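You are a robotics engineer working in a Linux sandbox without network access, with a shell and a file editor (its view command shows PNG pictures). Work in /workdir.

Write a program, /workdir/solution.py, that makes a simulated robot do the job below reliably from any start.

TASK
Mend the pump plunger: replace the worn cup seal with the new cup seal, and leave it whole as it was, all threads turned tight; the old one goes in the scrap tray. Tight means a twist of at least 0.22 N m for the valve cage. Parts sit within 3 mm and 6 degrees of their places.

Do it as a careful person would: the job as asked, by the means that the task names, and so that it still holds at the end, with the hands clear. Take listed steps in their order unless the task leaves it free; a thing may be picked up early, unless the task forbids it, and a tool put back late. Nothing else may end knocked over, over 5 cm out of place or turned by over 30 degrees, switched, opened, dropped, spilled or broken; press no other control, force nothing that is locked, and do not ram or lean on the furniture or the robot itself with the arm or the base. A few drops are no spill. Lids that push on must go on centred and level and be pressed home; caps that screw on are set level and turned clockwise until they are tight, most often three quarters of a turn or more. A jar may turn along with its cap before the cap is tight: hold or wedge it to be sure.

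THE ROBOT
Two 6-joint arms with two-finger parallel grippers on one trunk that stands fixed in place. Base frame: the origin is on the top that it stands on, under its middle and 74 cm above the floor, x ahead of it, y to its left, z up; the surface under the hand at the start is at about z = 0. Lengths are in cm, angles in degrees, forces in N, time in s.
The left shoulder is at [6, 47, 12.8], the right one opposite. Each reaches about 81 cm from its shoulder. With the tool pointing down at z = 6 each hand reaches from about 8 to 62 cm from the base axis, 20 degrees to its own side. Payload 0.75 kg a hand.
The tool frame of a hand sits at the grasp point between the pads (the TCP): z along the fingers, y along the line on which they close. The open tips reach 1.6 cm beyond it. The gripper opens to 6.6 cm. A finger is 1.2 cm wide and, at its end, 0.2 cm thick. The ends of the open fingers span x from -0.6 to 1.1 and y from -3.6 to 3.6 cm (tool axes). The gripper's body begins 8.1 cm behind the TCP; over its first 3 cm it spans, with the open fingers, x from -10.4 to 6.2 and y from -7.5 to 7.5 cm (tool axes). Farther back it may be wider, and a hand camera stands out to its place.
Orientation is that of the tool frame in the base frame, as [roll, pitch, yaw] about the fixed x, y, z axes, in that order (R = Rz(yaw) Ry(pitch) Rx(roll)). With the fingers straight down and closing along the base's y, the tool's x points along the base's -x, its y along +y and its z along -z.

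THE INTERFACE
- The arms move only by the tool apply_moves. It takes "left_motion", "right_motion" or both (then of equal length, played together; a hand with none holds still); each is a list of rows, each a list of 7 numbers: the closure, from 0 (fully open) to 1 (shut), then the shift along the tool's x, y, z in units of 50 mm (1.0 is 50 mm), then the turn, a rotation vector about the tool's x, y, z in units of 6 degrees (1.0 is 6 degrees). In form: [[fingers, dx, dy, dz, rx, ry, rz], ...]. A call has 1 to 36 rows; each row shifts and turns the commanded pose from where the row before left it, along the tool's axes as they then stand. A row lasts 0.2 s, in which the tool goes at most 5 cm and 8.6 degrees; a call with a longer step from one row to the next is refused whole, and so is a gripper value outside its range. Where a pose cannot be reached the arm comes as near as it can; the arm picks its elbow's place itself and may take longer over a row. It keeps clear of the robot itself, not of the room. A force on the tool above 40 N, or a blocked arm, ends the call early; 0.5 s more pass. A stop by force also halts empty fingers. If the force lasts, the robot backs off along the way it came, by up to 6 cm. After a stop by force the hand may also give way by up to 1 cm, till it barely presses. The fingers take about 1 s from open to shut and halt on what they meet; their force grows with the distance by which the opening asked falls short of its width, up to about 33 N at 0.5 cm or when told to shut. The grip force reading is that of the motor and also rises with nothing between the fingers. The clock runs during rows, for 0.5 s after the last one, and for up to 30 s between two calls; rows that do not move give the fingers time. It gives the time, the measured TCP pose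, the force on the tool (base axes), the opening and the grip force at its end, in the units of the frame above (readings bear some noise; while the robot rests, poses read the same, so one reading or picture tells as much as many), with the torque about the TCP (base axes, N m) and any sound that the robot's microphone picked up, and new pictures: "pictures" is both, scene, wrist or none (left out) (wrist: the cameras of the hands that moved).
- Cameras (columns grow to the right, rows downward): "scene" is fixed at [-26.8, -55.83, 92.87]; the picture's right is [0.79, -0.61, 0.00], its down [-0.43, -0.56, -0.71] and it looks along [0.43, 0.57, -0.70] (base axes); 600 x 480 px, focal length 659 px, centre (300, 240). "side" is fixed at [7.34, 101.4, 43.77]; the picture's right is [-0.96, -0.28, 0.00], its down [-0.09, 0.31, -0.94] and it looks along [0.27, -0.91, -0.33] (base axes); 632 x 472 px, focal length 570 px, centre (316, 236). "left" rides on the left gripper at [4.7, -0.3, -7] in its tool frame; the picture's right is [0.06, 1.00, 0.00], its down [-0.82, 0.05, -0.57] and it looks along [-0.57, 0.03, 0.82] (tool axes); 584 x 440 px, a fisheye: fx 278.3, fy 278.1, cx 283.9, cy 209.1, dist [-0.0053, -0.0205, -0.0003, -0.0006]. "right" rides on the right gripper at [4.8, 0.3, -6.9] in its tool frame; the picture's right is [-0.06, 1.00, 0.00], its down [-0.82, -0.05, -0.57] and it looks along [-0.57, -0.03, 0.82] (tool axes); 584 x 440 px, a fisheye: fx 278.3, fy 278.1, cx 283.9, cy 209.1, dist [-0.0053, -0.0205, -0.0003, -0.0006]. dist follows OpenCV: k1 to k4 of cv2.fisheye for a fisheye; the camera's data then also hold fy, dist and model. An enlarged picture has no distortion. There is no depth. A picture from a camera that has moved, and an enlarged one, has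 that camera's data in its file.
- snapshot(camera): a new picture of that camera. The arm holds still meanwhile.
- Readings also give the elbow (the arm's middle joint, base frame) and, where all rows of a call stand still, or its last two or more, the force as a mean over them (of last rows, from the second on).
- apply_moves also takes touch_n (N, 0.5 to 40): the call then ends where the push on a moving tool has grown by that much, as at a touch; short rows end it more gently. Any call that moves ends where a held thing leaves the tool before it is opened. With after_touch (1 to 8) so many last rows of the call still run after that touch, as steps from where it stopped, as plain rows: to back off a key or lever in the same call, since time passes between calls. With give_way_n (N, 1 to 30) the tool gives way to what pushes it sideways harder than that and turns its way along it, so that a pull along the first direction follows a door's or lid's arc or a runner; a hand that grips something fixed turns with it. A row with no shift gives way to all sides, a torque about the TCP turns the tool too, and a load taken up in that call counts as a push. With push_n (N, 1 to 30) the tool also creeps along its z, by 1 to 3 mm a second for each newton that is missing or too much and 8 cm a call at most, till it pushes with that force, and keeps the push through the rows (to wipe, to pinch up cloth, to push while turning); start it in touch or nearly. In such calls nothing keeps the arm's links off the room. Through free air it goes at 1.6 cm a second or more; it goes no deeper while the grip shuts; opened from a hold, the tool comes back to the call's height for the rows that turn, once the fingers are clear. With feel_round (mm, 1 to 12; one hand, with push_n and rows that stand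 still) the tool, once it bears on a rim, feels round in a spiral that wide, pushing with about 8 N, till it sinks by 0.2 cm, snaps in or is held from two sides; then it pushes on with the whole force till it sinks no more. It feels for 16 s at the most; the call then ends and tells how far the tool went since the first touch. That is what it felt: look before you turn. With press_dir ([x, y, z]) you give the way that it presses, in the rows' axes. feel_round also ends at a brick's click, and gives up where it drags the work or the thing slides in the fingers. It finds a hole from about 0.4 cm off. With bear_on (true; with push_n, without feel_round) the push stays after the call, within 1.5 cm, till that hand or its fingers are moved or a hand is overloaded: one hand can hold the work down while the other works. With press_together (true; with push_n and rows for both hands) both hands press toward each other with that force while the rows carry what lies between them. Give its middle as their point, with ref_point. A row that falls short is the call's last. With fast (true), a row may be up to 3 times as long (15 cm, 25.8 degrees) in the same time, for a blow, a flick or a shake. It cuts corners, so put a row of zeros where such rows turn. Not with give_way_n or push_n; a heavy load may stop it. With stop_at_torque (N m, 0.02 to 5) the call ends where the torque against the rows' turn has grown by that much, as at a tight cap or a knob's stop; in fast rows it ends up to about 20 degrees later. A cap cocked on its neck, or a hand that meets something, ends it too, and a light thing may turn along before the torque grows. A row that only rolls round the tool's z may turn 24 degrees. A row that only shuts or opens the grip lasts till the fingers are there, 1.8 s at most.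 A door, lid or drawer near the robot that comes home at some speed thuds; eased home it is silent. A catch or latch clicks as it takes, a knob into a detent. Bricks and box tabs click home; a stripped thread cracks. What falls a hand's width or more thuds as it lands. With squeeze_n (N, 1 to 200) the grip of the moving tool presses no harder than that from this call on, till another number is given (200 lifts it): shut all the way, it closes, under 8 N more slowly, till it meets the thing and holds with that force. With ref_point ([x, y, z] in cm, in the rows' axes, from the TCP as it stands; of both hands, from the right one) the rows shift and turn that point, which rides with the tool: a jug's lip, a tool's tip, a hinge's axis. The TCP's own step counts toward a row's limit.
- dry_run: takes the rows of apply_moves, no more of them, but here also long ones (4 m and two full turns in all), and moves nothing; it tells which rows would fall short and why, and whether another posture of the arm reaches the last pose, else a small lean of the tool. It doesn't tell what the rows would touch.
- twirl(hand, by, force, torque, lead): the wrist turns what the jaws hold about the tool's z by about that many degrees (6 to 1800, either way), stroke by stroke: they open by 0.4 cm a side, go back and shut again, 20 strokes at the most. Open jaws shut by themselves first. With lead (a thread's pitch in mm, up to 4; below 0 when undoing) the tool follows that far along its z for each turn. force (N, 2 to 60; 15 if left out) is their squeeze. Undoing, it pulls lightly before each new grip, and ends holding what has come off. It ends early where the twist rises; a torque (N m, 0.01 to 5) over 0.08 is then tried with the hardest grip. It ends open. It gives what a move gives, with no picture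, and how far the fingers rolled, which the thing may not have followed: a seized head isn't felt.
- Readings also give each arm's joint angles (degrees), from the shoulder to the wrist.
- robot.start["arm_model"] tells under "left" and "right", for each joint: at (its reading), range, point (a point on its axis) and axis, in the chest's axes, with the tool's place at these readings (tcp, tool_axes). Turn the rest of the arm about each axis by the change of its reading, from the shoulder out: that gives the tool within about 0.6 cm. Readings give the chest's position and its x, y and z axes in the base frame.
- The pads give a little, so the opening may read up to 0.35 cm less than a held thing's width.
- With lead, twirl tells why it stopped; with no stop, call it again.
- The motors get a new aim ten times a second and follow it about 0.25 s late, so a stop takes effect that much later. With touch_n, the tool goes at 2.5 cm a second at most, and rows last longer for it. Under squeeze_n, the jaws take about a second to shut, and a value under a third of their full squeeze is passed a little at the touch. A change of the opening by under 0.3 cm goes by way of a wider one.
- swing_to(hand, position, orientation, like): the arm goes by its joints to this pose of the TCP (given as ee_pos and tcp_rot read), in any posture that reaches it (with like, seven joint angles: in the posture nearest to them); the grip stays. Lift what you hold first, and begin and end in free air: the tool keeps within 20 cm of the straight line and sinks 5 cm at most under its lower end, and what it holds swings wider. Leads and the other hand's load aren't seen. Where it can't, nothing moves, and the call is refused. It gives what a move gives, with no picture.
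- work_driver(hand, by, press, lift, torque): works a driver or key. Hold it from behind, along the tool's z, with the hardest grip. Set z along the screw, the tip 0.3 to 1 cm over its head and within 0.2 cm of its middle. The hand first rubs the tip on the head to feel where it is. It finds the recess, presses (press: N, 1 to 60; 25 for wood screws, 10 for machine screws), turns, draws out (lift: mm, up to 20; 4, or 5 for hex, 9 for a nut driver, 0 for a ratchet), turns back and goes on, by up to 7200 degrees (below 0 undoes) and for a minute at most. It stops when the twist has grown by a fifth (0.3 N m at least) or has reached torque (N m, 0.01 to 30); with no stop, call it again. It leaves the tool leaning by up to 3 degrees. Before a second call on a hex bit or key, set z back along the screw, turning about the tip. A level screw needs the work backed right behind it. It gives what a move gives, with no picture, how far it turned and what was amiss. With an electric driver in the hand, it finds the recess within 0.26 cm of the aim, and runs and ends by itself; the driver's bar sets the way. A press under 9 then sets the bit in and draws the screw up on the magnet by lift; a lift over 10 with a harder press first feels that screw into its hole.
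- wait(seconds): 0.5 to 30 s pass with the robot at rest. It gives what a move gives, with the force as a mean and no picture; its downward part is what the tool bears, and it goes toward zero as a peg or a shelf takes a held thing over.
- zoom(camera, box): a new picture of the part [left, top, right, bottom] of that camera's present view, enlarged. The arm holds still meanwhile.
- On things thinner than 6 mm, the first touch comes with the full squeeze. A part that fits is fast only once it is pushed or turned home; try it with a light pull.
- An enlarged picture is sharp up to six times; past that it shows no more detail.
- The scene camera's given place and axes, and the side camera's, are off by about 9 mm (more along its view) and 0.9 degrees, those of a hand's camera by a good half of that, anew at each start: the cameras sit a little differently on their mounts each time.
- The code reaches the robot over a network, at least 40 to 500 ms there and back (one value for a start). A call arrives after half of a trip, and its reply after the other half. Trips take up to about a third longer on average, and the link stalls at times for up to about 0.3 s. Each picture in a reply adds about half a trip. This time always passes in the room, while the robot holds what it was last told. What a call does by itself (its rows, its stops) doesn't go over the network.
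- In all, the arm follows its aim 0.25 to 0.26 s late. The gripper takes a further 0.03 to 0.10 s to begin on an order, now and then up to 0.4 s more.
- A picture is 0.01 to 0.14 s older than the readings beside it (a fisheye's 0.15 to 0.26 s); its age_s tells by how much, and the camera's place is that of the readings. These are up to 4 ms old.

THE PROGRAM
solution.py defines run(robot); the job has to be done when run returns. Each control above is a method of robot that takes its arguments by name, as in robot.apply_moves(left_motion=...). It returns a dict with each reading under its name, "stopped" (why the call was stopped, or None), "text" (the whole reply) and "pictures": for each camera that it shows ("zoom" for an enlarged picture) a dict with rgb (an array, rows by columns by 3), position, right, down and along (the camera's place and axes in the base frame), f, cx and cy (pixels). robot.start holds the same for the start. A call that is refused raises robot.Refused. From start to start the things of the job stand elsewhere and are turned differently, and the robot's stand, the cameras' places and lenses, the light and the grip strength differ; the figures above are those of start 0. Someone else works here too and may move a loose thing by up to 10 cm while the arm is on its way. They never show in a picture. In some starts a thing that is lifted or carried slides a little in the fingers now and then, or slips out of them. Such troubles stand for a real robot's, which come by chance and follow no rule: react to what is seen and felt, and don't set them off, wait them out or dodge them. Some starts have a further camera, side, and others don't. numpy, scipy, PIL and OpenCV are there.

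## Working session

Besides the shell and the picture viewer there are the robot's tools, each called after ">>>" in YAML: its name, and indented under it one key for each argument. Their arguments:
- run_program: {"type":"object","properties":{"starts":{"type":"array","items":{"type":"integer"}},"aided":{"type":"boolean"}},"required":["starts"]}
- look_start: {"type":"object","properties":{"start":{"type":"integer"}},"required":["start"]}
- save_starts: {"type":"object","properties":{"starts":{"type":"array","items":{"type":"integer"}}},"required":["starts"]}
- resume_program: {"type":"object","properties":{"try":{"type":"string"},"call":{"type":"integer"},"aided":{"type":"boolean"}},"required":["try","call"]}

Start 0 reads:
time: 0.0
left_ee_pos: [27.34, 22.63, 34.6]
left_tcp_rot: [179.6, -0.3, 180.0]
left_wrist_force: [-0.5, -0.9, 0.2]
left_moment: [0.0, 0.05, -0.01]
left_opening: 6.62
left_grip_force: 0.1
left_joint angles: [48.8, -2.0, 0.0, 69.3, 0.0, 113.3, 48.8]
left_elbow: [8.84, 43.14, 43.19]
right_ee_pos: [30.04, -47.01, 32.61]
right_tcp_rot: [-179.9, -0.4, -179.8]
right_wrist_force: [0.2, -0.1, 0.1]
right_moment: [0.03, -0.02, -0.03]
right_opening: 6.61
right_grip_force: 0.1
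right_joint angles: [0.0, -19.2, 0.0, 90.8, -0.1, 109.0, -0.2]
right_elbow: [1.76, -46.85, 43.47]
chest position: [0.0, -0.0, 12.8]
chest axes: [[1.0, 0.0, 0.0], [0.0, 1.0, 0.0], [0.0, 0.0, 1.0]]
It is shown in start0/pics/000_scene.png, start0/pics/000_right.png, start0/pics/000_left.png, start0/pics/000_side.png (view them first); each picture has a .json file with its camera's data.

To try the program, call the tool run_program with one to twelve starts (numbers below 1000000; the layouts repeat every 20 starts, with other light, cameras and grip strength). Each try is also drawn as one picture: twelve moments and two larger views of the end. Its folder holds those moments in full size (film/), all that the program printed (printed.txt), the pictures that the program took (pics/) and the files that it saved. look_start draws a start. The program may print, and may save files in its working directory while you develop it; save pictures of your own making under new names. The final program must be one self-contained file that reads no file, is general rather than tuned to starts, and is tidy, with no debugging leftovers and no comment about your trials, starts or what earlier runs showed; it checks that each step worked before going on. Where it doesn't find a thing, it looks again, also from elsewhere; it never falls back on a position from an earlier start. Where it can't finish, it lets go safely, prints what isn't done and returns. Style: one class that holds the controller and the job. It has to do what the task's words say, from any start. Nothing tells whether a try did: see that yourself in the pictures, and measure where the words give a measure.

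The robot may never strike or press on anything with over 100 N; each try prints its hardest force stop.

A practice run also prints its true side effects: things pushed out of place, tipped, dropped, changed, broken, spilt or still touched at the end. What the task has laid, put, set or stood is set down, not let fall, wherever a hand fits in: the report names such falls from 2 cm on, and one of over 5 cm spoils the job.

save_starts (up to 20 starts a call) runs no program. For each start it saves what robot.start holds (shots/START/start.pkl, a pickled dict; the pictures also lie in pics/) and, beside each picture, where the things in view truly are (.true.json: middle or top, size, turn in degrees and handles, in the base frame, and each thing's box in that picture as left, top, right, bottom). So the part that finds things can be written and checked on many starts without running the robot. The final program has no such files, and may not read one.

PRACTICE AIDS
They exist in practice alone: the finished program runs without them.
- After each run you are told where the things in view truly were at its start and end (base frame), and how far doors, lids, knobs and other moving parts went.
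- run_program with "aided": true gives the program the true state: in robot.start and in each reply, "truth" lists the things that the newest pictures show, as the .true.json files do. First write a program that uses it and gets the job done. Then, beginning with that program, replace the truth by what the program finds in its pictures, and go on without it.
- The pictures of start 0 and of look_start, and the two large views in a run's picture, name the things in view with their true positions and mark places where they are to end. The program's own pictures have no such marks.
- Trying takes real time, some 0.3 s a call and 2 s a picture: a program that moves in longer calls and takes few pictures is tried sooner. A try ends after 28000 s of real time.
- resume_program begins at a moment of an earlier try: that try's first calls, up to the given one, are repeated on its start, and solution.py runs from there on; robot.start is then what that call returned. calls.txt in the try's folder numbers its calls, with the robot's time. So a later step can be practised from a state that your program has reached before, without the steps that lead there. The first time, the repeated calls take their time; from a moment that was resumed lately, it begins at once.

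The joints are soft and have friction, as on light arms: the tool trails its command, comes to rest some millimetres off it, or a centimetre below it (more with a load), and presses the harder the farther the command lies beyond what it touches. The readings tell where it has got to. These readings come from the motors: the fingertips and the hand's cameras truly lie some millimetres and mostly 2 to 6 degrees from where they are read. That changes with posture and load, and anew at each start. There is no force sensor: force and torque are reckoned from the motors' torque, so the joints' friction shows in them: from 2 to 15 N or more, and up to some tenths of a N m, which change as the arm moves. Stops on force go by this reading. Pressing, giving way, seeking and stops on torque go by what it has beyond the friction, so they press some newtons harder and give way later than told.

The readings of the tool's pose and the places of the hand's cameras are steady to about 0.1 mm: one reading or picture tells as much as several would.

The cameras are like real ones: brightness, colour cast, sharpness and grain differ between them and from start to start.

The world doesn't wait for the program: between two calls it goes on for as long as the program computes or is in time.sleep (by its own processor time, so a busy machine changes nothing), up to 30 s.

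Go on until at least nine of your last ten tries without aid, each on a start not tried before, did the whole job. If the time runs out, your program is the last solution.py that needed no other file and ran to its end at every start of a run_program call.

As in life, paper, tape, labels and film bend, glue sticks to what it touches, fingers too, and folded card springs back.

```bash
cd /workdir; ls -laR . | head -60; cat start0/pics/*.json; nproc; python3 -c "import sys; print(sys.version)"; pip list 2>/dev/null
```

```text
.:
total 16
drwxr-xr-x  4 agent agent 4096 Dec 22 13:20 .
drwxr-xr-x 22 root  root  4096 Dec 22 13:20 ..
drwxr-xr-x  2 agent agent 4096 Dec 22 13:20 pics
drwxr-xr-x  3 agent agent 4096 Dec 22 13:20 start0

./pics:
total 8
drwxr-xr-x 2 agent agent 4096 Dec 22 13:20 .
drwxr-xr-x 4 agent agent 4096 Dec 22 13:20 ..

./start0:
total 12
drwxr-xr-x 3 agent agent 4096 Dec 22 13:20 .
drwxr-xr-x 4 agent agent 4096 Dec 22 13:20 ..
drwxr-xr-x 2 agent agent 4096 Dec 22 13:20 pics

./start0/pics:
total 1408
drwxr-xr-x 2 agent agent   4096 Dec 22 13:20 .
drwxr-xr-x 3 agent agent   4096 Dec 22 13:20 ..
-rw-r--r-- 1 agent agent    272 Jan  1  1970 000_left.json
-rw-r--r-- 1 agent agent 305831 Jan  1  1970 000_left.png
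-rw-r--r-- 1 agent agent    277 Jan  1  1970 000_right.json
-rw-r--r-- 1 agent agent 291223 Jan  1  1970 000_right.png
-rw-r--r-- 1 agent agent    195 Jan  1  1970 000_scene.json
-rw-r--r-- 1 agent agent 396535 Jan  1  1970 000_scene.png
-rw-r--r-- 1 agent agent    194 Jan  1  1970 000_side.json
-rw-r--r-- 1 agent agent 417146 Jan  1  1970 000_side.png
{"position": [22.69, 22.23, 41.65], "right": [-0.0563, 0.9984, 0.0068], "down": [0.8205, 0.0424, 0.57], "along": [0.5688, 0.0376, -0.8216], "f": 278.3, "cx": 283.9, "cy": 209.1, "fy": 278.1, "dist": [-0.0053, -0.0205, -0.0003, -0.0006], "model": "fisheye", "age_s": 0.196}{"position": [25.23, -46.69, 39.62], "right": [0.0598, 0.9982, -0.0032], "down": [0.8214, -0.0473, 0.5685], "along": [0.5672, -0.0366, -0.8227], "f": 278.3, "cx": 283.9, "cy": 209.1, "fy": 278.1, "dist": [-0.0053, -0.0205, -0.0003, -0.0006], "model": "fisheye", "age_s": 0.185}{"position": [-26.8, -55.83, 92.87], "right": [0.793, -0.6093, 0.0], "down": [-0.4274, -0.5563, -0.7126], "along": [0.4342, 0.5651, -0.7015], "f": 659.4, "cx": 300.0, "cy": 240.0, "age_s": 0.113}{"position": [7.34, 101.4, 43.77], "right": [-0.9589, -0.2838, 0.0], "down": [-0.0928, 0.3136, -0.945], "along": [0.2682, -0.9061, -0.3271], "f": 569.9, "cx": 316.0, "cy": 236.0, "age_s": 0.127}2
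3.13.15 (main, Aug  5 2026, 12:25:43) [GCC 15.3.0]
```

View /workdir/start0/pics/000_scene.png

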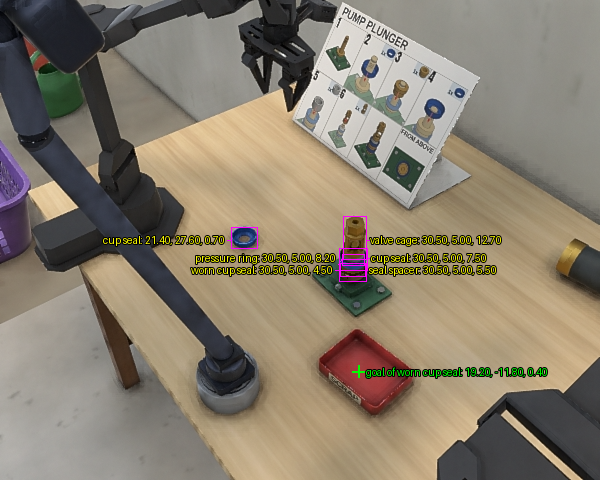

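View /workdir/start0/pics/000_right.png

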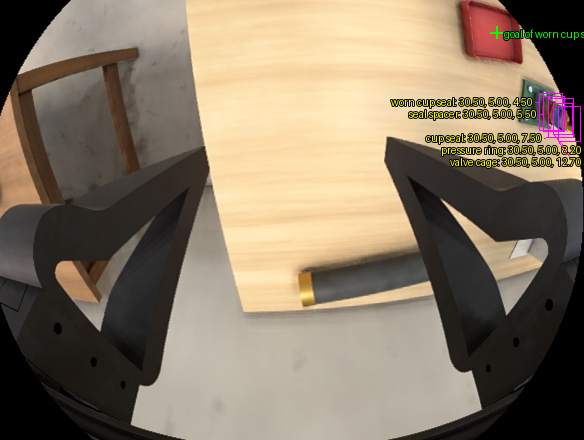

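View /workdir/start0/pics/000_left.png

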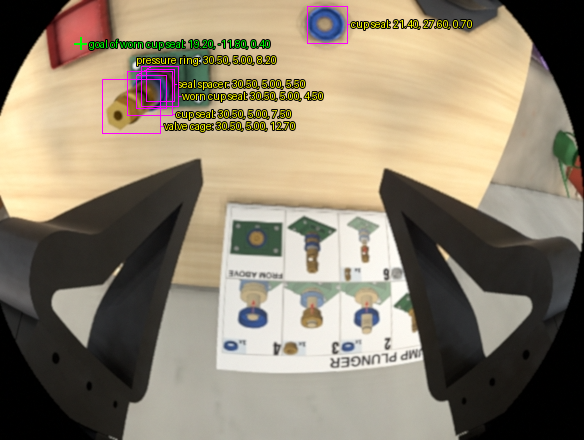

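View /workdir/start0/pics/000_side.png

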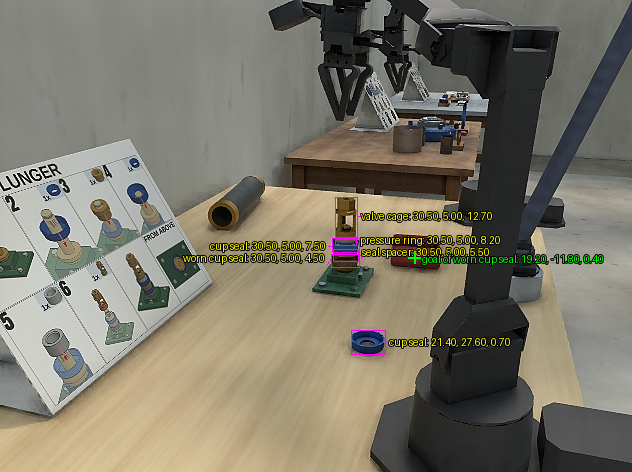

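>>> save_starts:
  starts: [0,1,2,3,4,5,6,7,8,9,10,11,12,13,14,15,16,17,18,19]

```text
shots/0: start.pkl, pics/000_scene.true.json, pics/000_right.true.json, pics/000_left.true.json, pics/000_side.true.json
shots/1: start.pkl, pics/000_scene.true.json, pics/000_right.true.json, pics/000_left.true.json, pics/000_side.true.json
shots/2: start.pkl, pics/000_scene.true.json, pics/000_right.true.json, pics/000_left.true.json, pics/000_side.true.json
shots/3: start.pkl, pics/000_scene.true.json, pics/000_right.true.json, pics/000_left.true.json, pics/000_side.true.json
shots/4: start.pkl, pics/000_scene.true.json, pics/000_right.true.json, pics/000_left.true.json, pics/000_side.true.json
shots/5: start.pkl, pics/000_scene.true.json, pics/000_right.true.json, pics/000_left.true.json, pics/000_side.true.json
shots/6: start.pkl, pics/000_scene.true.json, pics/000_right.true.json, pics/000_left.true.json, pics/000_side.true.json
shots/7: start.pkl, pics/000_scene.true.json, pics/000_right.true.json, pics/000_left.true.json, pics/000_side.true.json
shots/8: start.pkl, pics/000_scene.true.json, pics/000_right.true.json, pics/000_left.true.json, pics/000_side.true.json
shots/9: start.pkl, pics/000_scene.true.json, pics/000_right.true.json, pics/000_left.true.json, pics/000_side.true.json
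shots/10: start.pkl, pics/000_scene.true.json, pics/000_right.true.json, pics/000_left.true.json, pics/000_side.true.json
shots/11: start.pkl, pics/000_scene.true.json, pics/000_right.true.json, pics/000_left.true.json, pics/000_side.true.json
shots/12: start.pkl, pics/000_scene.true.json, pics/000_right.true.json, pics/000_left.true.json, pics/000_side.true.json
shots/13: start.pkl, pics/000_scene.true.json, pics/000_right.true.json, pics/000_left.true.json, pics/000_side.true.json
shots/14: start.pkl, pics/000_scene.true.json, pics/000_right.true.json, pics/000_left.true.json, pics/000_side.true.json
shots/15: start.pkl, pics/000_scene.true.json, pics/000_right.true.json, pics/000_left.true.json, pics/000_side.true.json
shots/16: start.pkl, pics/000_scene.true.json, pics/000_right.true.json, pics/000_left.true.json, pics/000_side.true.json
shots/17: start.pkl, pics/000_scene.true.json, pics/000_right.true.json, pics/000_left.true.json, pics/000_side.true.json
shots/18: start.pkl, pics/000_scene.true.json, pics/000_right.true.json, pics/000_left.true.json, pics/000_side.true.json
shots/19: start.pkl, pics/000_scene.true.json, pics/000_right.true.json, pics/000_left.true.json, pics/000_side.true.json
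```

```bash
cd /workdir; ls -R shots | head -40; cat shots/0/pics/*scene.true.json; python3 -c "
import numpy, scipy, cv2, PIL; print(numpy.__version__, scipy.__version__, cv2.__version__, PIL.__version__)"; free -g; python3 -c "import matplotlib" ; python3 -c "import torch"; python3 -c "import sklearn"; which gcc g++
```

```text
shots:
0
1
10
11
12
13
14
15
16
17
18
19
2
3
4
5
6
7
8
9

shots/0:
pics
start.pkl

shots/0/pics:
000_left.json
000_left.png
000_left.true.json
000_right.json
000_right.png
000_right.true.json
000_scene.json
000_scene.png
000_scene.true.json
000_side.json
000_side.png
000_side.true.json

{"time_s": 0.0, "things": [{"name": "cup seal", "centre": [21.4, 27.6, 0.7], "size": [5.2, 5.1, 1.4], "yaw": 76.0, "tilt": 0, "foot_top_z": [0.0, 1.4], "box": [231, 227, 257, 248]}, {"name": "seal spacer", "centre": [30.5, 5.0, 5.5], "size": [4.8, 4.6, 2.6], "yaw": -90.0, "tilt": 0, "foot_top_z": [4.2, 6.8], "box": [340, 263, 365, 276]}, {"name": "cup seal", "centre": [30.5, 5.0, 7.5], "size": [5.2, 5.1, 1.4], "yaw": -90.0, "tilt": 0, "foot_top_z": [6.8, 8.2], "box": [339, 248, 367, 270]}, {"name": "pressure ring", "centre": [30.5, 5.0, 8.2], "size": [3.9, 3.8, 2.0], "yaw": -90.0, "tilt": 0, "foot_top_z": [7.2, 9.2], "box": [342, 254, 364, 265]}, {"name": "valve cage", "centre": [30.5, 5.0, 12.7], "size": [3.9, 3.8, 7.1], "yaw": -90.0, "tilt": 0, "foot_top_z": [9.2, 16.3], "box": [343, 216, 366, 259]}, {"name": "worn cup seal", "centre": [30.5, 5.0, 4.5], "size": [5.2, 5.1, 1.4], "yaw": -90.0, "tilt": 0, "foot_top_z": [3.8, 5.2], "box": [339, 263, 366, 281]}, {"name": "scrap", "top": [19.2, -11.8, 0.4], "size": [12.4, 9.4], "yaw": -83.0}]}2.3.5 1.16.1 4.12.0 12.3.0
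               total        used        free      shared  buff/cache   available
Mem:               3           0           3           0           0           3
Swap:              0           0           0Traceback (most recent call last):
  File "<string>", line 1, in <module>
    import matplotlib
ModuleNotFoundError: No module named 'matplotlib'
Traceback (most recent call last):
  File "<string>", line 1, in <module>
    import torch
ModuleNotFoundError: No module named 'torch'
Traceback (most recent call last):
  File "<string>", line 1, in <module>
    import sklearn
ModuleNotFoundError: No module named 'sklearn'
which: no gcc in (/usr/local/sbin:/usr/local/bin:/usr/sbin:/usr/bin:/sbin:/bin)
which: no g++ in (/usr/local/sbin:/usr/local/bin:/usr/sbin:/usr/bin:/sbin:/bin)
```

```bash
cd /workdir; cat > /tmp/a.py <<'E'
import json,pickle,glob,numpy as np
from PIL import Image
for s in range(20):
    d=pickle.load(open(f'shots/{s}/start.pkl','rb'))
    th={}
    for f in glob.glob(f'shots/{s}/pics/*.true.json'):
        for t in json.load(open(f))['things']:
            th[(t['name'],tuple(t.get('centre',t.get('top'))))]=t
    print('START',s,list(d['pictures']),d['left_ee_pos'],d['right_ee_pos'],d['pictures']['scene']['position'], d['pictures'].get('side',{}).get('position'))
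    for k,t in sorted(th.items(),key=lambda k:k[0][1][2]):
        print('   ',k,t['size'],t['yaw'],t.get('tilt'),t.get('foot_top_z'))
print(d.keys()); print(d['arm_model']); print(d['text'])
for k in range(0,20,6):
    ims=[np.array(Image.open(f'shots/{s}/pics/000_scene.png').convert('RGB').resize((600,480))) for s in range(k,min(k+6,20))]
    while len(ims)<6: ims.append(ims[0]*0)
    Image.fromarray(np.vstack([np.hstack(ims[:3]),np.hstack(ims[3:])])).save(f'/tmp/m{k}.png')
E
python3 /tmp/a.py
```

```text
START 0 ['scene', 'right', 'left', 'side'] [27.34, 22.63, 34.6] [30.04, -47.01, 32.61] [-26.8  -55.83  92.87] [  7.34 101.4   43.77]
    ('scrap', (19.2, -11.8, 0.4)) [12.4, 9.4] -83.0 None None
    ('cup seal', (21.4, 27.6, 0.7)) [5.2, 5.1, 1.4] 76.0 0 [0.0, 1.4]
    ('worn cup seal', (30.5, 5.0, 4.5)) [5.2, 5.1, 1.4] -90.0 0 [3.8, 5.2]
    ('seal spacer', (30.5, 5.0, 5.5)) [4.8, 4.6, 2.6] -90.0 0 [4.2, 6.8]
    ('cup seal', (30.5, 5.0, 7.5)) [5.2, 5.1, 1.4] -90.0 0 [6.8, 8.2]
    ('pressure ring', (30.5, 5.0, 8.2)) [3.9, 3.8, 2.0] -90.0 0 [7.2, 9.2]
    ('valve cage', (30.5, 5.0, 12.7)) [3.9, 3.8, 7.1] -90.0 0 [9.2, 16.3]
START 1 ['scene', 'right', 'left', 'side'] [26.34, 12.2, 31.35] [30.06, -47.0, 32.64] [-46.65  42.81  80.45] [-117.38   84.79   86.58]
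    ('scrap', (26.7, -21.1, 0.4)) [12.4, 9.4] -116.0 None None
    ('cup seal', (8.7, 18.8, 0.7)) [5.2, 5.1, 1.4] -58.0 0 [0.0, 1.4]
    ('scrap tray', (26.7, -21.1, 1.4)) [13.0, 10.0, 2.8] -116.0 0 [0.0, 2.8]
    ('pump cylinder', (58.0, -31.0, 3.4)) [30.0, 6.8, 6.8] -82.0 0 [0.0, 6.8]
    ('worn cup seal', (20.5, 5.0, 4.5)) [5.2, 5.1, 1.4] -90.0 0 [3.8, 5.2]
    ('seal spacer', (20.5, 5.0, 5.5)) [4.8, 4.6, 2.6] -90.0 0 [4.2, 6.8]
    ('cup seal', (20.5, 5.0, 7.5)) [5.2, 5.1, 1.4] -90.0 0 [6.8, 8.2]
    ('pressure ring', (20.5, 5.0, 8.2)) [3.9, 3.8, 2.0] -90.0 0 [7.2, 9.2]
    ('valve cage', (20.5, 5.0, 12.7)) [3.9, 3.8, 7.1] -90.0 0 [9.2, 16.3]
    ('pump plunger leaflet', (47.4, 28.4, 13.3)) [42.0, 19.3, 26.5] -73.0 0 [0.0, 26.5]
START 2 ['scene', 'right', 'left', 'side'] [26.78, 11.23, 31.34] [27.61, -8.76, 31.25] [-25.89  66.62  83.55] [-33.88 -67.27  38.88]
    ('scrap', (16.4, -19.7, 0.4)) [12.4, 9.4] -85.0 None None
    ('cup seal', (9.8, 11.2, 0.7)) [5.2, 5.1, 1.4] -51.0 0 [0.0, 1.4]
    ('scrap tray', (16.4, -19.7, 1.4)) [13.0, 10.0, 2.8] -85.0 0 [0.0, 2.8]
    ('worn cup seal', (25.5, 5.0, 4.5)) [5.2, 5.1, 1.4] -90.0 0 [3.8, 5.2]
    ('seal spacer', (25.5, 5.0, 5.5)) [4.8, 4.6, 2.6] -90.0 0 [4.2, 6.8]
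    ('cup seal', (25.5, 5.0, 7.5)) [5.2, 5.1, 1.4] -90.0 0 [6.8, 8.2]
    ('pressure ring', (25.5, 5.0, 8.2)) [3.9, 3.8, 2.0] -90.0 0 [7.2, 9.2]
    ('valve cage', (25.5, 5.0, 12.7)) [3.9, 3.8, 7.1] -90.0 0 [9.2, 16.3]
    ('pump plunger leaflet', (55.4, 32.1, 13.3)) [42.0, 19.3, 26.5] -84.0 0 [0.0, 26.5]
START 3 ['scene', 'right', 'left', 'side'] [28.54, 21.0, 31.38] [30.08, -46.97, 32.58] [-42.86 -32.18  87.38] [34.84 95.98 41.8 ]
    ('scrap', (25.8, -19.2, 0.4)) [12.4, 9.4] -84.0 None None
    ('cup seal', (21.5, 25.5, 0.7)) [5.2, 5.1, 1.4] 168.0 0 [0.0, 1.4]
    ('scrap tray', (25.8, -19.2, 1.4)) [13.0, 10.0, 2.8] -84.0 0 [0.0, 2.8]
    ('worn cup seal', (30.5, 5.0, 4.5)) [5.2, 5.1, 1.4] -90.0 0 [3.8, 5.2]
    ('seal spacer', (30.5, 5.0, 5.5)) [4.8, 4.6, 2.6] -90.0 0 [4.2, 6.8]
    ('cup seal', (30.5, 5.0, 7.5)) [5.2, 5.1, 1.4] -90.0 0 [6.8, 8.2]
    ('pressure ring', (30.5, 5.0, 8.2)) [3.9, 3.8, 2.0] -90.0 0 [7.2, 9.2]
    ('valve cage', (30.5, 5.0, 12.7)) [3.9, 3.8, 7.1] -90.0 0 [9.2, 16.3]
    ('pump plunger leaflet', (58.9, 25.6, 13.3)) [42.0, 19.3, 26.5] -110.0 0 [0.0, 26.5]
START 4 ['scene', 'right', 'left', 'side'] [25.63, 13.67, 31.4] [30.09, -46.96, 32.61] [  4.02 -80.22  78.74] [-64.12  98.82  55.41]
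    ('scrap', (32.6, -16.1, 0.4)) [12.4, 9.4] -92.0 None None
    ('cup seal', (18.7, 9.4, 0.7)) [5.2, 5.1, 1.4] -36.0 0 [0.0, 1.4]
    ('scrap tray', (32.6, -16.1, 1.4)) [13.0, 10.0, 2.8] -92.0 0 [0.0, 2.8]
    ('worn cup seal', (30.5, 10.0, 4.5)) [5.2, 5.1, 1.4] -90.0 0 [3.8, 5.2]
    ('seal spacer', (30.5, 10.0, 5.5)) [4.8, 4.6, 2.6] -90.0 0 [4.2, 6.8]
    ('cup seal', (30.5, 10.0, 7.5)) [5.2, 5.1, 1.4] -90.0 0 [6.8, 8.2]
    ('pressure ring', (30.5, 10.0, 8.2)) [3.9, 3.8, 2.0] -90.0 0 [7.2, 9.2]
    ('valve cage', (30.5, 10.0, 12.7)) [3.9, 3.8, 7.1] -90.0 0 [9.2, 16.3]
START 5 ['scene', 'right', 'left', 'side'] [30.04, 47.0, 32.61] [27.85, -21.94, 31.46] [-37.68 -30.41  72.2 ] [22.   97.37 43.96]
    ('scrap', (40.6, -22.3, 0.4)) [12.4, 9.4] -51.0 None None
    ('cup seal', (41.6, -3.8, 0.7)) [5.2, 5.1, 1.4] 123.0 0 [0.0, 1.4]
    ('scrap tray', (40.6, -22.3, 1.4)) [13.0, 10.0, 2.8] -51.0 0 [0.0, 2.8]
    ('worn cup seal', (30.5, -5.0, 4.5)) [5.2, 5.1, 1.4] -90.0 0 [3.8, 5.2]
    ('seal spacer', (30.5, -5.0, 5.5)) [4.8, 4.6, 2.6] -90.0 0 [4.2, 6.8]
    ('cup seal', (30.5, -5.0, 7.5)) [5.2, 5.1, 1.4] -90.0 0 [6.8, 8.2]
    ('pressure ring', (30.5, -5.0, 8.2)) [3.9, 3.8, 2.0] -90.0 0 [7.2, 9.2]
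    ('valve cage', (30.5, -5.0, 12.7)) [3.9, 3.8, 7.1] -90.0 0 [9.2, 16.3]
    ('pump plunger leaflet', (56.2, 29.1, 13.3)) [42.0, 19.3, 26.5] -109.0 0 [0.0, 26.5]
START 6 ['scene', 'right', 'left', 'side'] [30.05, 47.04, 32.57] [31.46, -27.61, 31.5] [-71.8  -64.03  84.64] [19.43 96.12 40.12]
    ('scrap', (6.1, -25.0, 0.4)) [12.4, 9.4] -75.0 None None
    ('cup seal', (16.3, 20.0, 0.7)) [5.2, 5.1, 1.4] 112.0 0 [0.0, 1.4]
    ('scrap tray', (6.1, -25.0, 1.4)) [13.0, 10.0, 2.8] -75.0 0 [0.0, 2.8]
    ('pump cylinder', (53.0, -41.0, 3.4)) [30.0, 6.8, 6.8] -82.0 0 [0.0, 6.8]
    ('worn cup seal', (15.5, -5.0, 4.5)) [5.2, 5.1, 1.4] -90.0 0 [3.8, 5.2]
    ('seal spacer', (15.5, -5.0, 5.5)) [4.8, 4.6, 2.6] -90.0 0 [4.2, 6.8]
    ('cup seal', (15.5, -5.0, 7.5)) [5.2, 5.1, 1.4] -90.0 0 [6.8, 8.2]
    ('pressure ring', (15.5, -5.0, 8.2)) [3.9, 3.8, 2.0] -90.0 0 [7.2, 9.2]
    ('valve cage', (15.5, -5.0, 12.7)) [3.9, 3.8, 7.1] -90.0 0 [9.2, 16.3]
    ('pump plunger leaflet', (47.8, 20.1, 13.3)) [42.0, 19.3, 26.5] -102.0 0 [0.0, 26.5]
START 7 ['scene', 'right', 'left', 'side'] [27.77, 22.02, 31.44] [30.03, -47.01, 32.65] [-33.7  -56.57  88.34] [-66.23 100.5   66.91]
    ('scrap', (42.1, -9.1, 0.4)) [12.4, 9.4] -92.0 None None
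    ('cup seal', (16.2, 26.1, 0.7)) [5.2, 5.1, 1.4] 25.0 0 [0.0, 1.4]
    ('worn cup seal', (30.5, 10.0, 4.5)) [5.2, 5.1, 1.4] -90.0 0 [3.8, 5.2]
    ('seal spacer', (30.5, 10.0, 5.5)) [4.8, 4.6, 2.6] -90.0 0 [4.2, 6.8]
    ('cup seal', (30.5, 10.0, 7.5)) [5.2, 5.1, 1.4] -90.0 0 [6.8, 8.2]
    ('pressure ring', (30.5, 10.0, 8.2)) [3.9, 3.8, 2.0] -90.0 0 [7.2, 9.2]
    ('valve cage', (30.5, 10.0, 12.7)) [3.9, 3.8, 7.1] -90.0 0 [9.2, 16.3]
    ('pump plunger leaflet', (62.2, 37.2, 13.3)) [42.0, 19.3, 26.5] -87.0 0 [0.0, 26.5]
START 8 ['scene', 'right', 'left', 'side'] [28.26, 6.78, 31.22] [29.46, -19.67, 31.35] [-18.97  79.47  69.86] [  0.76 165.98  78.63]
    ('scrap', (31.6, -22.8, 0.4)) [12.4, 9.4] -121.0 None None
    ('cup seal', (20.6, 25.4, 0.7)) [5.2, 5.1, 1.4] 53.0 0 [0.0, 1.4]
    ('scrap tray', (31.6, -22.8, 1.4)) [13.0, 10.0, 2.8] -121.0 0 [0.0, 2.8]
    ('worn cup seal', (25.5, -5.0, 4.5)) [5.2, 5.1, 1.4] -90.0 0 [3.8, 5.2]
    ('seal spacer', (25.5, -5.0, 5.5)) [4.8, 4.6, 2.6] -90.0 0 [4.2, 6.8]
    ('cup seal', (25.5, -5.0, 7.5)) [5.2, 5.1, 1.4] -90.0 0 [6.8, 8.2]
    ('pressure ring', (25.5, -5.0, 8.2)) [3.9, 3.8, 2.0] -90.0 0 [7.2, 9.2]
    ('valve cage', (25.5, -5.0, 12.7)) [3.9, 3.8, 7.1] -90.0 0 [9.2, 16.3]
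    ('pump plunger leaflet', (47.0, 31.3, 13.3)) [42.0, 19.3, 26.5] -104.0 0 [0.0, 26.5]
START 9 ['scene', 'right', 'left', 'side'] [27.29, 9.95, 31.38] [29.49, -19.72, 31.37] [-60.05  90.43  93.43] [-51.71 -47.64  59.12]
    ('scrap', (11.5, -20.2, 0.4)) [12.4, 9.4] -97.0 None None
    ('cup seal', (13.2, 10.3, 0.7)) [5.2, 5.1, 1.4] 6.0 0 [0.0, 1.4]
    ('scrap tray', (11.5, -20.2, 1.4)) [13.0, 10.0, 2.8] -97.0 0 [0.0, 2.8]
    ('pump cylinder', (58.0, -36.0, 3.4)) [30.0, 6.8, 6.8] -82.0 0 [0.0, 6.8]
    ('worn cup seal', (20.5, 0.0, 4.5)) [5.2, 5.1, 1.4] -90.0 0 [3.8, 5.2]
    ('seal spacer', (20.5, 0.0, 5.5)) [4.8, 4.6, 2.6] -90.0 0 [4.2, 6.8]
    ('cup seal', (20.5, 0.0, 7.5)) [5.2, 5.1, 1.4] -90.0 0 [6.8, 8.2]
    ('pressure ring', (20.5, 0.0, 8.2)) [3.9, 3.8, 2.0] -90.0 0 [7.2, 9.2]
    ('valve cage', (20.5, 0.0, 12.7)) [3.9, 3.8, 7.1] -90.0 0 [9.2, 16.3]
    ('pump plunger leaflet', (40.8, 33.5, 13.3)) [42.0, 19.3, 26.5] -93.0 0 [0.0, 26.5]
START 10 ['scene', 'right', 'left', 'side'] [29.49, 19.62, 31.35] [27.83, -8.2, 31.27] [-12.08  67.28  93.79] [-39.14 -53.5   57.82]
    ('scrap', (26.5, -19.3, 0.4)) [12.4, 9.4] -121.0 None None
    ('cup seal', (18.0, 14.9, 0.7)) [5.2, 5.1, 1.4] 107.0 0 [0.0, 1.4]
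    ('scrap tray', (26.5, -19.3, 1.4)) [13.0, 10.0, 2.8] -121.0 0 [0.0, 2.8]
    ('worn cup seal', (25.5, 5.0, 4.5)) [5.2, 5.1, 1.4] -90.0 0 [3.8, 5.2]
    ('seal spacer', (25.5, 5.0, 5.5)) [4.8, 4.6, 2.6] -90.0 0 [4.2, 6.8]
    ('cup seal', (25.5, 5.0, 7.5)) [5.2, 5.1, 1.4] -90.0 0 [6.8, 8.2]
    ('pressure ring', (25.5, 5.0, 8.2)) [3.9, 3.8, 2.0] -90.0 0 [7.2, 9.2]
    ('valve cage', (25.5, 5.0, 12.7)) [3.9, 3.8, 7.1] -90.0 0 [9.2, 16.3]
    ('pump plunger leaflet', (58.9, 36.5, 13.3)) [42.0, 19.3, 26.5] -91.0 0 [0.0, 26.5]
START 11 ['scene', 'right', 'left', 'side'] [30.02, 46.99, 32.64] [30.26, -18.46, 31.39] [-17.51  49.63  95.74] [-40.15 -56.49  52.27]
    ('scrap', (27.2, -23.2, 0.4)) [12.4, 9.4] -101.0 None None
    ('cup seal', (18.1, 11.7, 0.7)) [5.2, 5.1, 1.4] -177.0 0 [0.0, 1.4]
    ('scrap tray', (27.2, -23.2, 1.4)) [13.0, 10.0, 2.8] -101.0 0 [0.0, 2.8]
    ('worn cup seal', (20.5, -5.0, 4.5)) [5.2, 5.1, 1.4] -90.0 0 [3.8, 5.2]
    ('seal spacer', (20.5, -5.0, 5.5)) [4.8, 4.6, 2.6] -90.0 0 [4.2, 6.8]
    ('cup seal', (20.5, -5.0, 7.5)) [5.2, 5.1, 1.4] -90.0 0 [6.8, 8.2]
    ('pressure ring', (20.5, -5.0, 8.2)) [3.9, 3.8, 2.0] -90.0 0 [7.2, 9.2]
    ('valve cage', (20.5, -5.0, 12.7)) [3.9, 3.8, 7.1] -90.0 0 [9.2, 16.3]
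    ('pump plunger leaflet', (43.0, 20.3, 13.3)) [42.0, 19.3, 26.5] -94.0 0 [0.0, 26.5]
START 12 ['scene', 'right', 'left', 'side'] [32.47, 30.89, 31.49] [30.07, -47.01, 32.57] [-21.26 -56.66  91.57] [-71.53  81.59  70.37]
    ('scrap', (31.6, -8.8, 0.4)) [12.4, 9.4] -99.0 None None
    ('cup seal', (18.7, 24.0, 0.7)) [5.2, 5.1, 1.4] 11.0 0 [0.0, 1.4]
    ('worn cup seal', (20.5, 10.0, 4.5)) [5.2, 5.1, 1.4] -90.0 0 [3.8, 5.2]
    ('seal spacer', (20.5, 10.0, 5.5)) [4.8, 4.6, 2.6] -90.0 0 [4.2, 6.8]
    ('cup seal', (20.5, 10.0, 7.5)) [5.2, 5.1, 1.4] -90.0 0 [6.8, 8.2]
    ('pressure ring', (20.5, 10.0, 8.2)) [3.9, 3.8, 2.0] -90.0 0 [7.2, 9.2]
    ('valve cage', (20.5, 10.0, 12.7)) [3.9, 3.8, 7.1] -90.0 0 [9.2, 16.3]
    ('pump plunger leaflet', (41.9, 27.3, 13.3)) [42.0, 19.3, 26.5] -90.0 0 [0.0, 26.5]
START 13 ['scene', 'right', 'left', 'side'] [26.69, 11.36, 31.37] [25.96, -12.88, 31.36] [-36.69 -43.72  75.69] [-34.17  80.63  60.51]
    ('scrap', (42.8, -13.4, 0.4)) [12.4, 9.4] -120.0 None None
    ('cup seal', (10.0, 17.3, 0.7)) [5.2, 5.1, 1.4] 78.0 0 [0.0, 1.4]
    ('scrap tray', (42.8, -13.4, 1.4)) [13.0, 10.0, 2.8] -120.0 0 [0.0, 2.8]
    ('worn cup seal', (30.5, -5.0, 4.5)) [5.2, 5.1, 1.4] -90.0 0 [3.8, 5.2]
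    ('seal spacer', (30.5, -5.0, 5.5)) [4.8, 4.6, 2.6] -90.0 0 [4.2, 6.8]
    ('cup seal', (30.5, -5.0, 7.5)) [5.2, 5.1, 1.4] -90.0 0 [6.8, 8.2]
    ('pressure ring', (30.5, -5.0, 8.2)) [3.9, 3.8, 2.0] -90.0 0 [7.2, 9.2]
    ('valve cage', (30.5, -5.0, 12.7)) [3.9, 3.8, 7.1] -90.0 0 [9.2, 16.3]
    ('pump plunger leaflet', (59.9, 29.8, 13.3)) [42.0, 19.3, 26.5] -92.0 0 [0.0, 26.5]
START 14 ['scene', 'right', 'left', 'side'] [27.74, 8.62, 31.27] [27.65, -8.81, 31.29] [-26.21  55.76  83.78] [-47.73 107.34  58.66]
    ('scrap', (14.2, -17.6, 0.4)) [12.4, 9.4] -51.0 None None
    ('cup seal', (16.9, 17.2, 0.7)) [5.2, 5.1, 1.4] -124.0 0 [0.0, 1.4]
    ('scrap tray', (14.2, -17.6, 1.4)) [13.0, 10.0, 2.8] -51.0 0 [0.0, 2.8]
    ('worn cup seal', (20.5, 0.0, 4.5)) [5.2, 5.1, 1.4] -90.0 0 [3.8, 5.2]
    ('seal spacer', (20.5, 0.0, 5.5)) [4.8, 4.6, 2.6] -90.0 0 [4.2, 6.8]
    ('cup seal', (20.5, 0.0, 7.5)) [5.2, 5.1, 1.4] -90.0 0 [6.8, 8.2]
    ('pressure ring', (20.5, 0.0, 8.2)) [3.9, 3.8, 2.0] -90.0 0 [7.2, 9.2]
    ('valve cage', (20.5, 0.0, 12.7)) [3.9, 3.8, 7.1] -90.0 0 [9.2, 16.3]
    ('pump plunger leaflet', (54.8, 33.0, 13.3)) [42.0, 19.3, 26.5] -73.0 0 [0.0, 26.5]
START 15 ['scene', 'right', 'left', 'side'] [26.9, 10.81, 31.33] [26.48, -11.87, 31.35] [-33.18  43.82  64.08] [  18.39 -114.49   41.76]
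    ('scrap', (36.3, -21.1, 0.4)) [12.4, 9.4] -65.0 None None
    ('cup seal', (26.5, 24.6, 0.7)) [5.2, 5.1, 1.4] 20.0 0 [0.0, 1.4]
    ('scrap tray', (36.3, -21.1, 1.4)) [13.0, 10.0, 2.8] -65.0 0 [0.0, 2.8]
    ('worn cup seal', (25.5, 0.0, 4.5)) [5.2, 5.1, 1.4] -90.0 0 [3.8, 5.2]
    ('seal spacer', (25.5, 0.0, 5.5)) [4.8, 4.6, 2.6] -90.0 0 [4.2, 6.8]
    ('cup seal', (25.5, 0.0, 7.5)) [5.2, 5.1, 1.4] -90.0 0 [6.8, 8.2]
    ('pressure ring', (25.5, 0.0, 8.2)) [3.9, 3.8, 2.0] -90.0 0 [7.2, 9.2]
    ('valve cage', (25.5, 0.0, 12.7)) [3.9, 3.8, 7.1] -90.0 0 [9.2, 16.3]
    ('pump plunger leaflet', (52.3, 19.2, 13.3)) [42.0, 19.3, 26.5] -75.0 0 [0.0, 26.5]
START 16 ['scene', 'right', 'left', 'side'] [26.39, 12.16, 31.34] [30.04, -47.02, 32.67] [-25.31  67.28  88.42] [-33.96 -77.52  61.03]
    ('scrap', (25.8, -20.1, 0.4)) [12.4, 9.4] -75.0 None None
    ('cup seal', (16.5, 20.0, 0.7)) [5.2, 5.1, 1.4] -112.0 0 [0.0, 1.4]
    ('scrap tray', (25.8, -20.1, 1.4)) [13.0, 10.0, 2.8] -75.0 0 [0.0, 2.8]
    ('worn cup seal', (25.5, 5.0, 4.5)) [5.2, 5.1, 1.4] -90.0 0 [3.8, 5.2]
    ('seal spacer', (25.5, 5.0, 5.5)) [4.8, 4.6, 2.6] -90.0 0 [4.2, 6.8]
    ('cup seal', (25.5, 5.0, 7.5)) [5.2, 5.1, 1.4] -90.0 0 [6.8, 8.2]
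    ('pressure ring', (25.5, 5.0, 8.2)) [3.9, 3.8, 2.0] -90.0 0 [7.2, 9.2]
    ('valve cage', (25.5, 5.0, 12.7)) [3.9, 3.8, 7.1] -90.0 0 [9.2, 16.3]
START 17 ['scene', 'right', 'left', 'side'] [26.94, 10.87, 31.35] [26.02, -12.9, 31.38] [12.66 65.48 89.56] [-64.47 -70.84  45.14]
    ('scrap', (30.5, -20.3, 0.4)) [12.4, 9.4] -110.0 None None
    ('cup seal', (40.5, -3.6, 0.7)) [5.2, 5.1, 1.4] 92.0 0 [0.0, 1.4]
    ('scrap tray', (30.5, -20.3, 1.4)) [13.0, 10.0, 2.8] -110.0 0 [0.0, 2.8]
    ('worn cup seal', (30.5, 5.0, 4.5)) [5.2, 5.1, 1.4] -90.0 0 [3.8, 5.2]
    ('seal spacer', (30.5, 5.0, 5.5)) [4.8, 4.6, 2.6] -90.0 0 [4.2, 6.8]
    ('cup seal', (30.5, 5.0, 7.5)) [5.2, 5.1, 1.4] -90.0 0 [6.8, 8.2]
    ('pressure ring', (30.5, 5.0, 8.2)) [3.9, 3.8, 2.0] -90.0 0 [7.2, 9.2]
    ('valve cage', (30.5, 5.0, 12.7)) [3.9, 3.8, 7.1] -90.0 0 [9.2, 16.3]
START 18 ['scene', 'right', 'left', 'side'] [30.65, 17.82, 31.33] [30.07, -46.98, 32.63] [-32.33  77.65 127.5 ] [  4.63 104.49  47.43]
    ('scrap', (22.9, -15.5, 0.4)) [12.4, 9.4] -65.0 None None
    ('cup seal', (45.8, 12.6, 0.7)) [5.2, 5.1, 1.4] -156.0 0 [0.0, 1.4]
    ('worn cup seal', (30.5, 10.0, 4.5)) [5.2, 5.1, 1.4] -90.0 0 [3.8, 5.2]
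    ('seal spacer', (30.5, 10.0, 5.5)) [4.8, 4.6, 2.6] -90.0 0 [4.2, 6.8]
    ('cup seal', (30.5, 10.0, 7.5)) [5.2, 5.1, 1.4] -90.0 0 [6.8, 8.2]
    ('pressure ring', (30.5, 10.0, 8.2)) [3.9, 3.8, 2.0] -90.0 0 [7.2, 9.2]
    ('valve cage', (30.5, 10.0, 12.7)) [3.9, 3.8, 7.1] -90.0 0 [9.2, 16.3]
START 19 ['scene', 'right', 'left', 'side'] [27.59, 22.28, 31.38] [30.01, -46.97, 32.66] [-15.45 -69.76  84.02] [-52.51  43.95  61.21]
    ('scrap', (12.9, -11.3, 0.4)) [12.4, 9.4] -122.0 None None
    ('cup seal', (22.8, 23.8, 0.7)) [5.2, 5.1, 1.4] 106.0 0 [0.0, 1.4]
    ('pump cylinder', (58.0, -31.0, 3.4)) [30.0, 6.8, 6.8] -82.0 0 [0.0, 6.8]
    ('worn cup seal', (20.5, 5.0, 4.5)) [5.2, 5.1, 1.4] -90.0 0 [3.8, 5.2]
    ('seal spacer', (20.5, 5.0, 5.5)) [4.8, 4.6, 2.6] -90.0 0 [4.2, 6.8]
    ('cup seal', (20.5, 5.0, 7.5)) [5.2, 5.1, 1.4] -90.0 0 [6.8, 8.2]
    ('pressure ring', (20.5, 5.0, 8.2)) [3.9, 3.8, 2.0] -90.0 0 [7.2, 9.2]
    ('valve cage', (20.5, 5.0, 12.7)) [3.9, 3.8, 7.1] -90.0 0 [9.2, 16.3]
    ('pump plunger leaflet', (51.8, 22.7, 13.3)) [42.0, 19.3, 26.5] -77.0 0 [0.0, 26.5]
dict_keys(['stopped', 'text', 'time', 'left_ee_pos', 'left_tcp_rot', 'left_wrist_force', 'left_moment', 'left_opening', 'left_grip_force', 'left_joint angles', 'left_elbow', 'right_ee_pos', 'right_tcp_rot', 'right_wrist_force', 'right_moment', 'right_opening', 'right_grip_force', 'right_joint angles', 'right_elbow', 'chest position', 'chest axes', 'pictures', 'arm_model'])
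{'left': {'at': [48.87, -3.36, 0.0, 77.38, -0.02, 106.58, 48.75], 'range': [[-175.0, 175.0], [-104.0, 70.0], [0.0, 0.0], [2.0, 178.0], [-175.0, 175.0], [-105.0, 126.0], [-175.0, 175.0]], 'point': [[6.0, 47.0, -4.8], [6.0, 47.0, 0.0], [6.0, 47.0, 0.0], [8.75, 43.85, 30.3], [21.4, 29.37, 35.81], [27.72, 22.12, 38.56], [27.65, 22.21, 28.09]], 'axis': [[0.0, 0.0, -1.0], [0.7532, 0.6578, 0.0], [0.0, 0.0, 0.0], [0.7532, 0.6578, 0.0], [-0.6324, 0.7241, -0.2753], [0.7532, 0.6578, 0.0003], [0.0067, -0.0081, 0.9999]], 'slides': [False, False, False, False, False, False, False], 'tcp': [27.6, 22.29, 18.59], 'tool_axes': [[-1.0, 0.0012, 0.0059], [0.0012, 1.0, 0.0081], [-0.0059, 0.0081, -1.0]]}, 'right': {'at': [0.03, -19.28, 0.0, 90.79, 0.06, 108.96, -0.22], 'range': [[-175.0, 175.0], [-104.0, 70.0], [0.0, 0.0], [2.0, 178.0], [-175.0, 175.0], [-105.0, 126.0], [-175.0, 175.0]], 'point': [[6.0, -47.0, -4.8], [6.0, -47.0, 0.0], [6.0, -47.0, 0.0], [1.72, -47.0, 30.29], [20.68, -46.99, 36.63], [30.17, -46.99, 39.8], [30.08, -46.98, 29.33]], 'axis': [[0.0, 0.0, 1.0], [-0.0006, 1.0, 0.0], [0.0, 0.0, 0.0], [-0.0006, 1.0, 0.0], [0.9484, 0.0005, 0.3171], [-0.0009, 1.0, 0.0011], [-0.0083, 0.0011, -1.0]], 'slides': [False, False, False, False, False, False, False], 'tcp': [30.01, -46.97, 19.83], 'tool_axes': [[-1.0, -0.0039, 0.0075], [-0.0039, 1.0, 0.0011], [-0.0075, 0.0011, -1.0]]}}
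time: 0.0
left_ee_pos: [27.59, 22.28, 31.38]
left_tcp_rot: [179.5, -0.3, 179.9]
left_wrist_force: [-0.6, 1.0, 0.1]
left_moment: [0.02, 0.07, -0.02]
left_opening: 6.58
left_grip_force: 0.1
left_joint angles: [48.9, -3.4, 0.0, 77.4, 0.0, 106.6, 48.8]
left_elbow: [8.81, 43.65, 43.04]
right_ee_pos: [30.01, -46.97, 32.66]
right_tcp_rot: [179.9, -0.4, -179.8]
right_wrist_force: [0.5, 0.6, -0.2]
right_moment: [0.01, -0.02, 0.0]
right_opening: 6.55
right_grip_force: 0.1
right_joint angles: [0.0, -19.3, 0.0, 90.8, 0.1, 109.0, -0.2]
right_elbow: [1.81, -46.71, 42.95]
chest position: [-0.01, 0.0, 12.81]
chest axes: [[1.0, 0.0, 0.0], [0.0, 1.0, 0.0], [0.0, 0.0, 1.0]]
```

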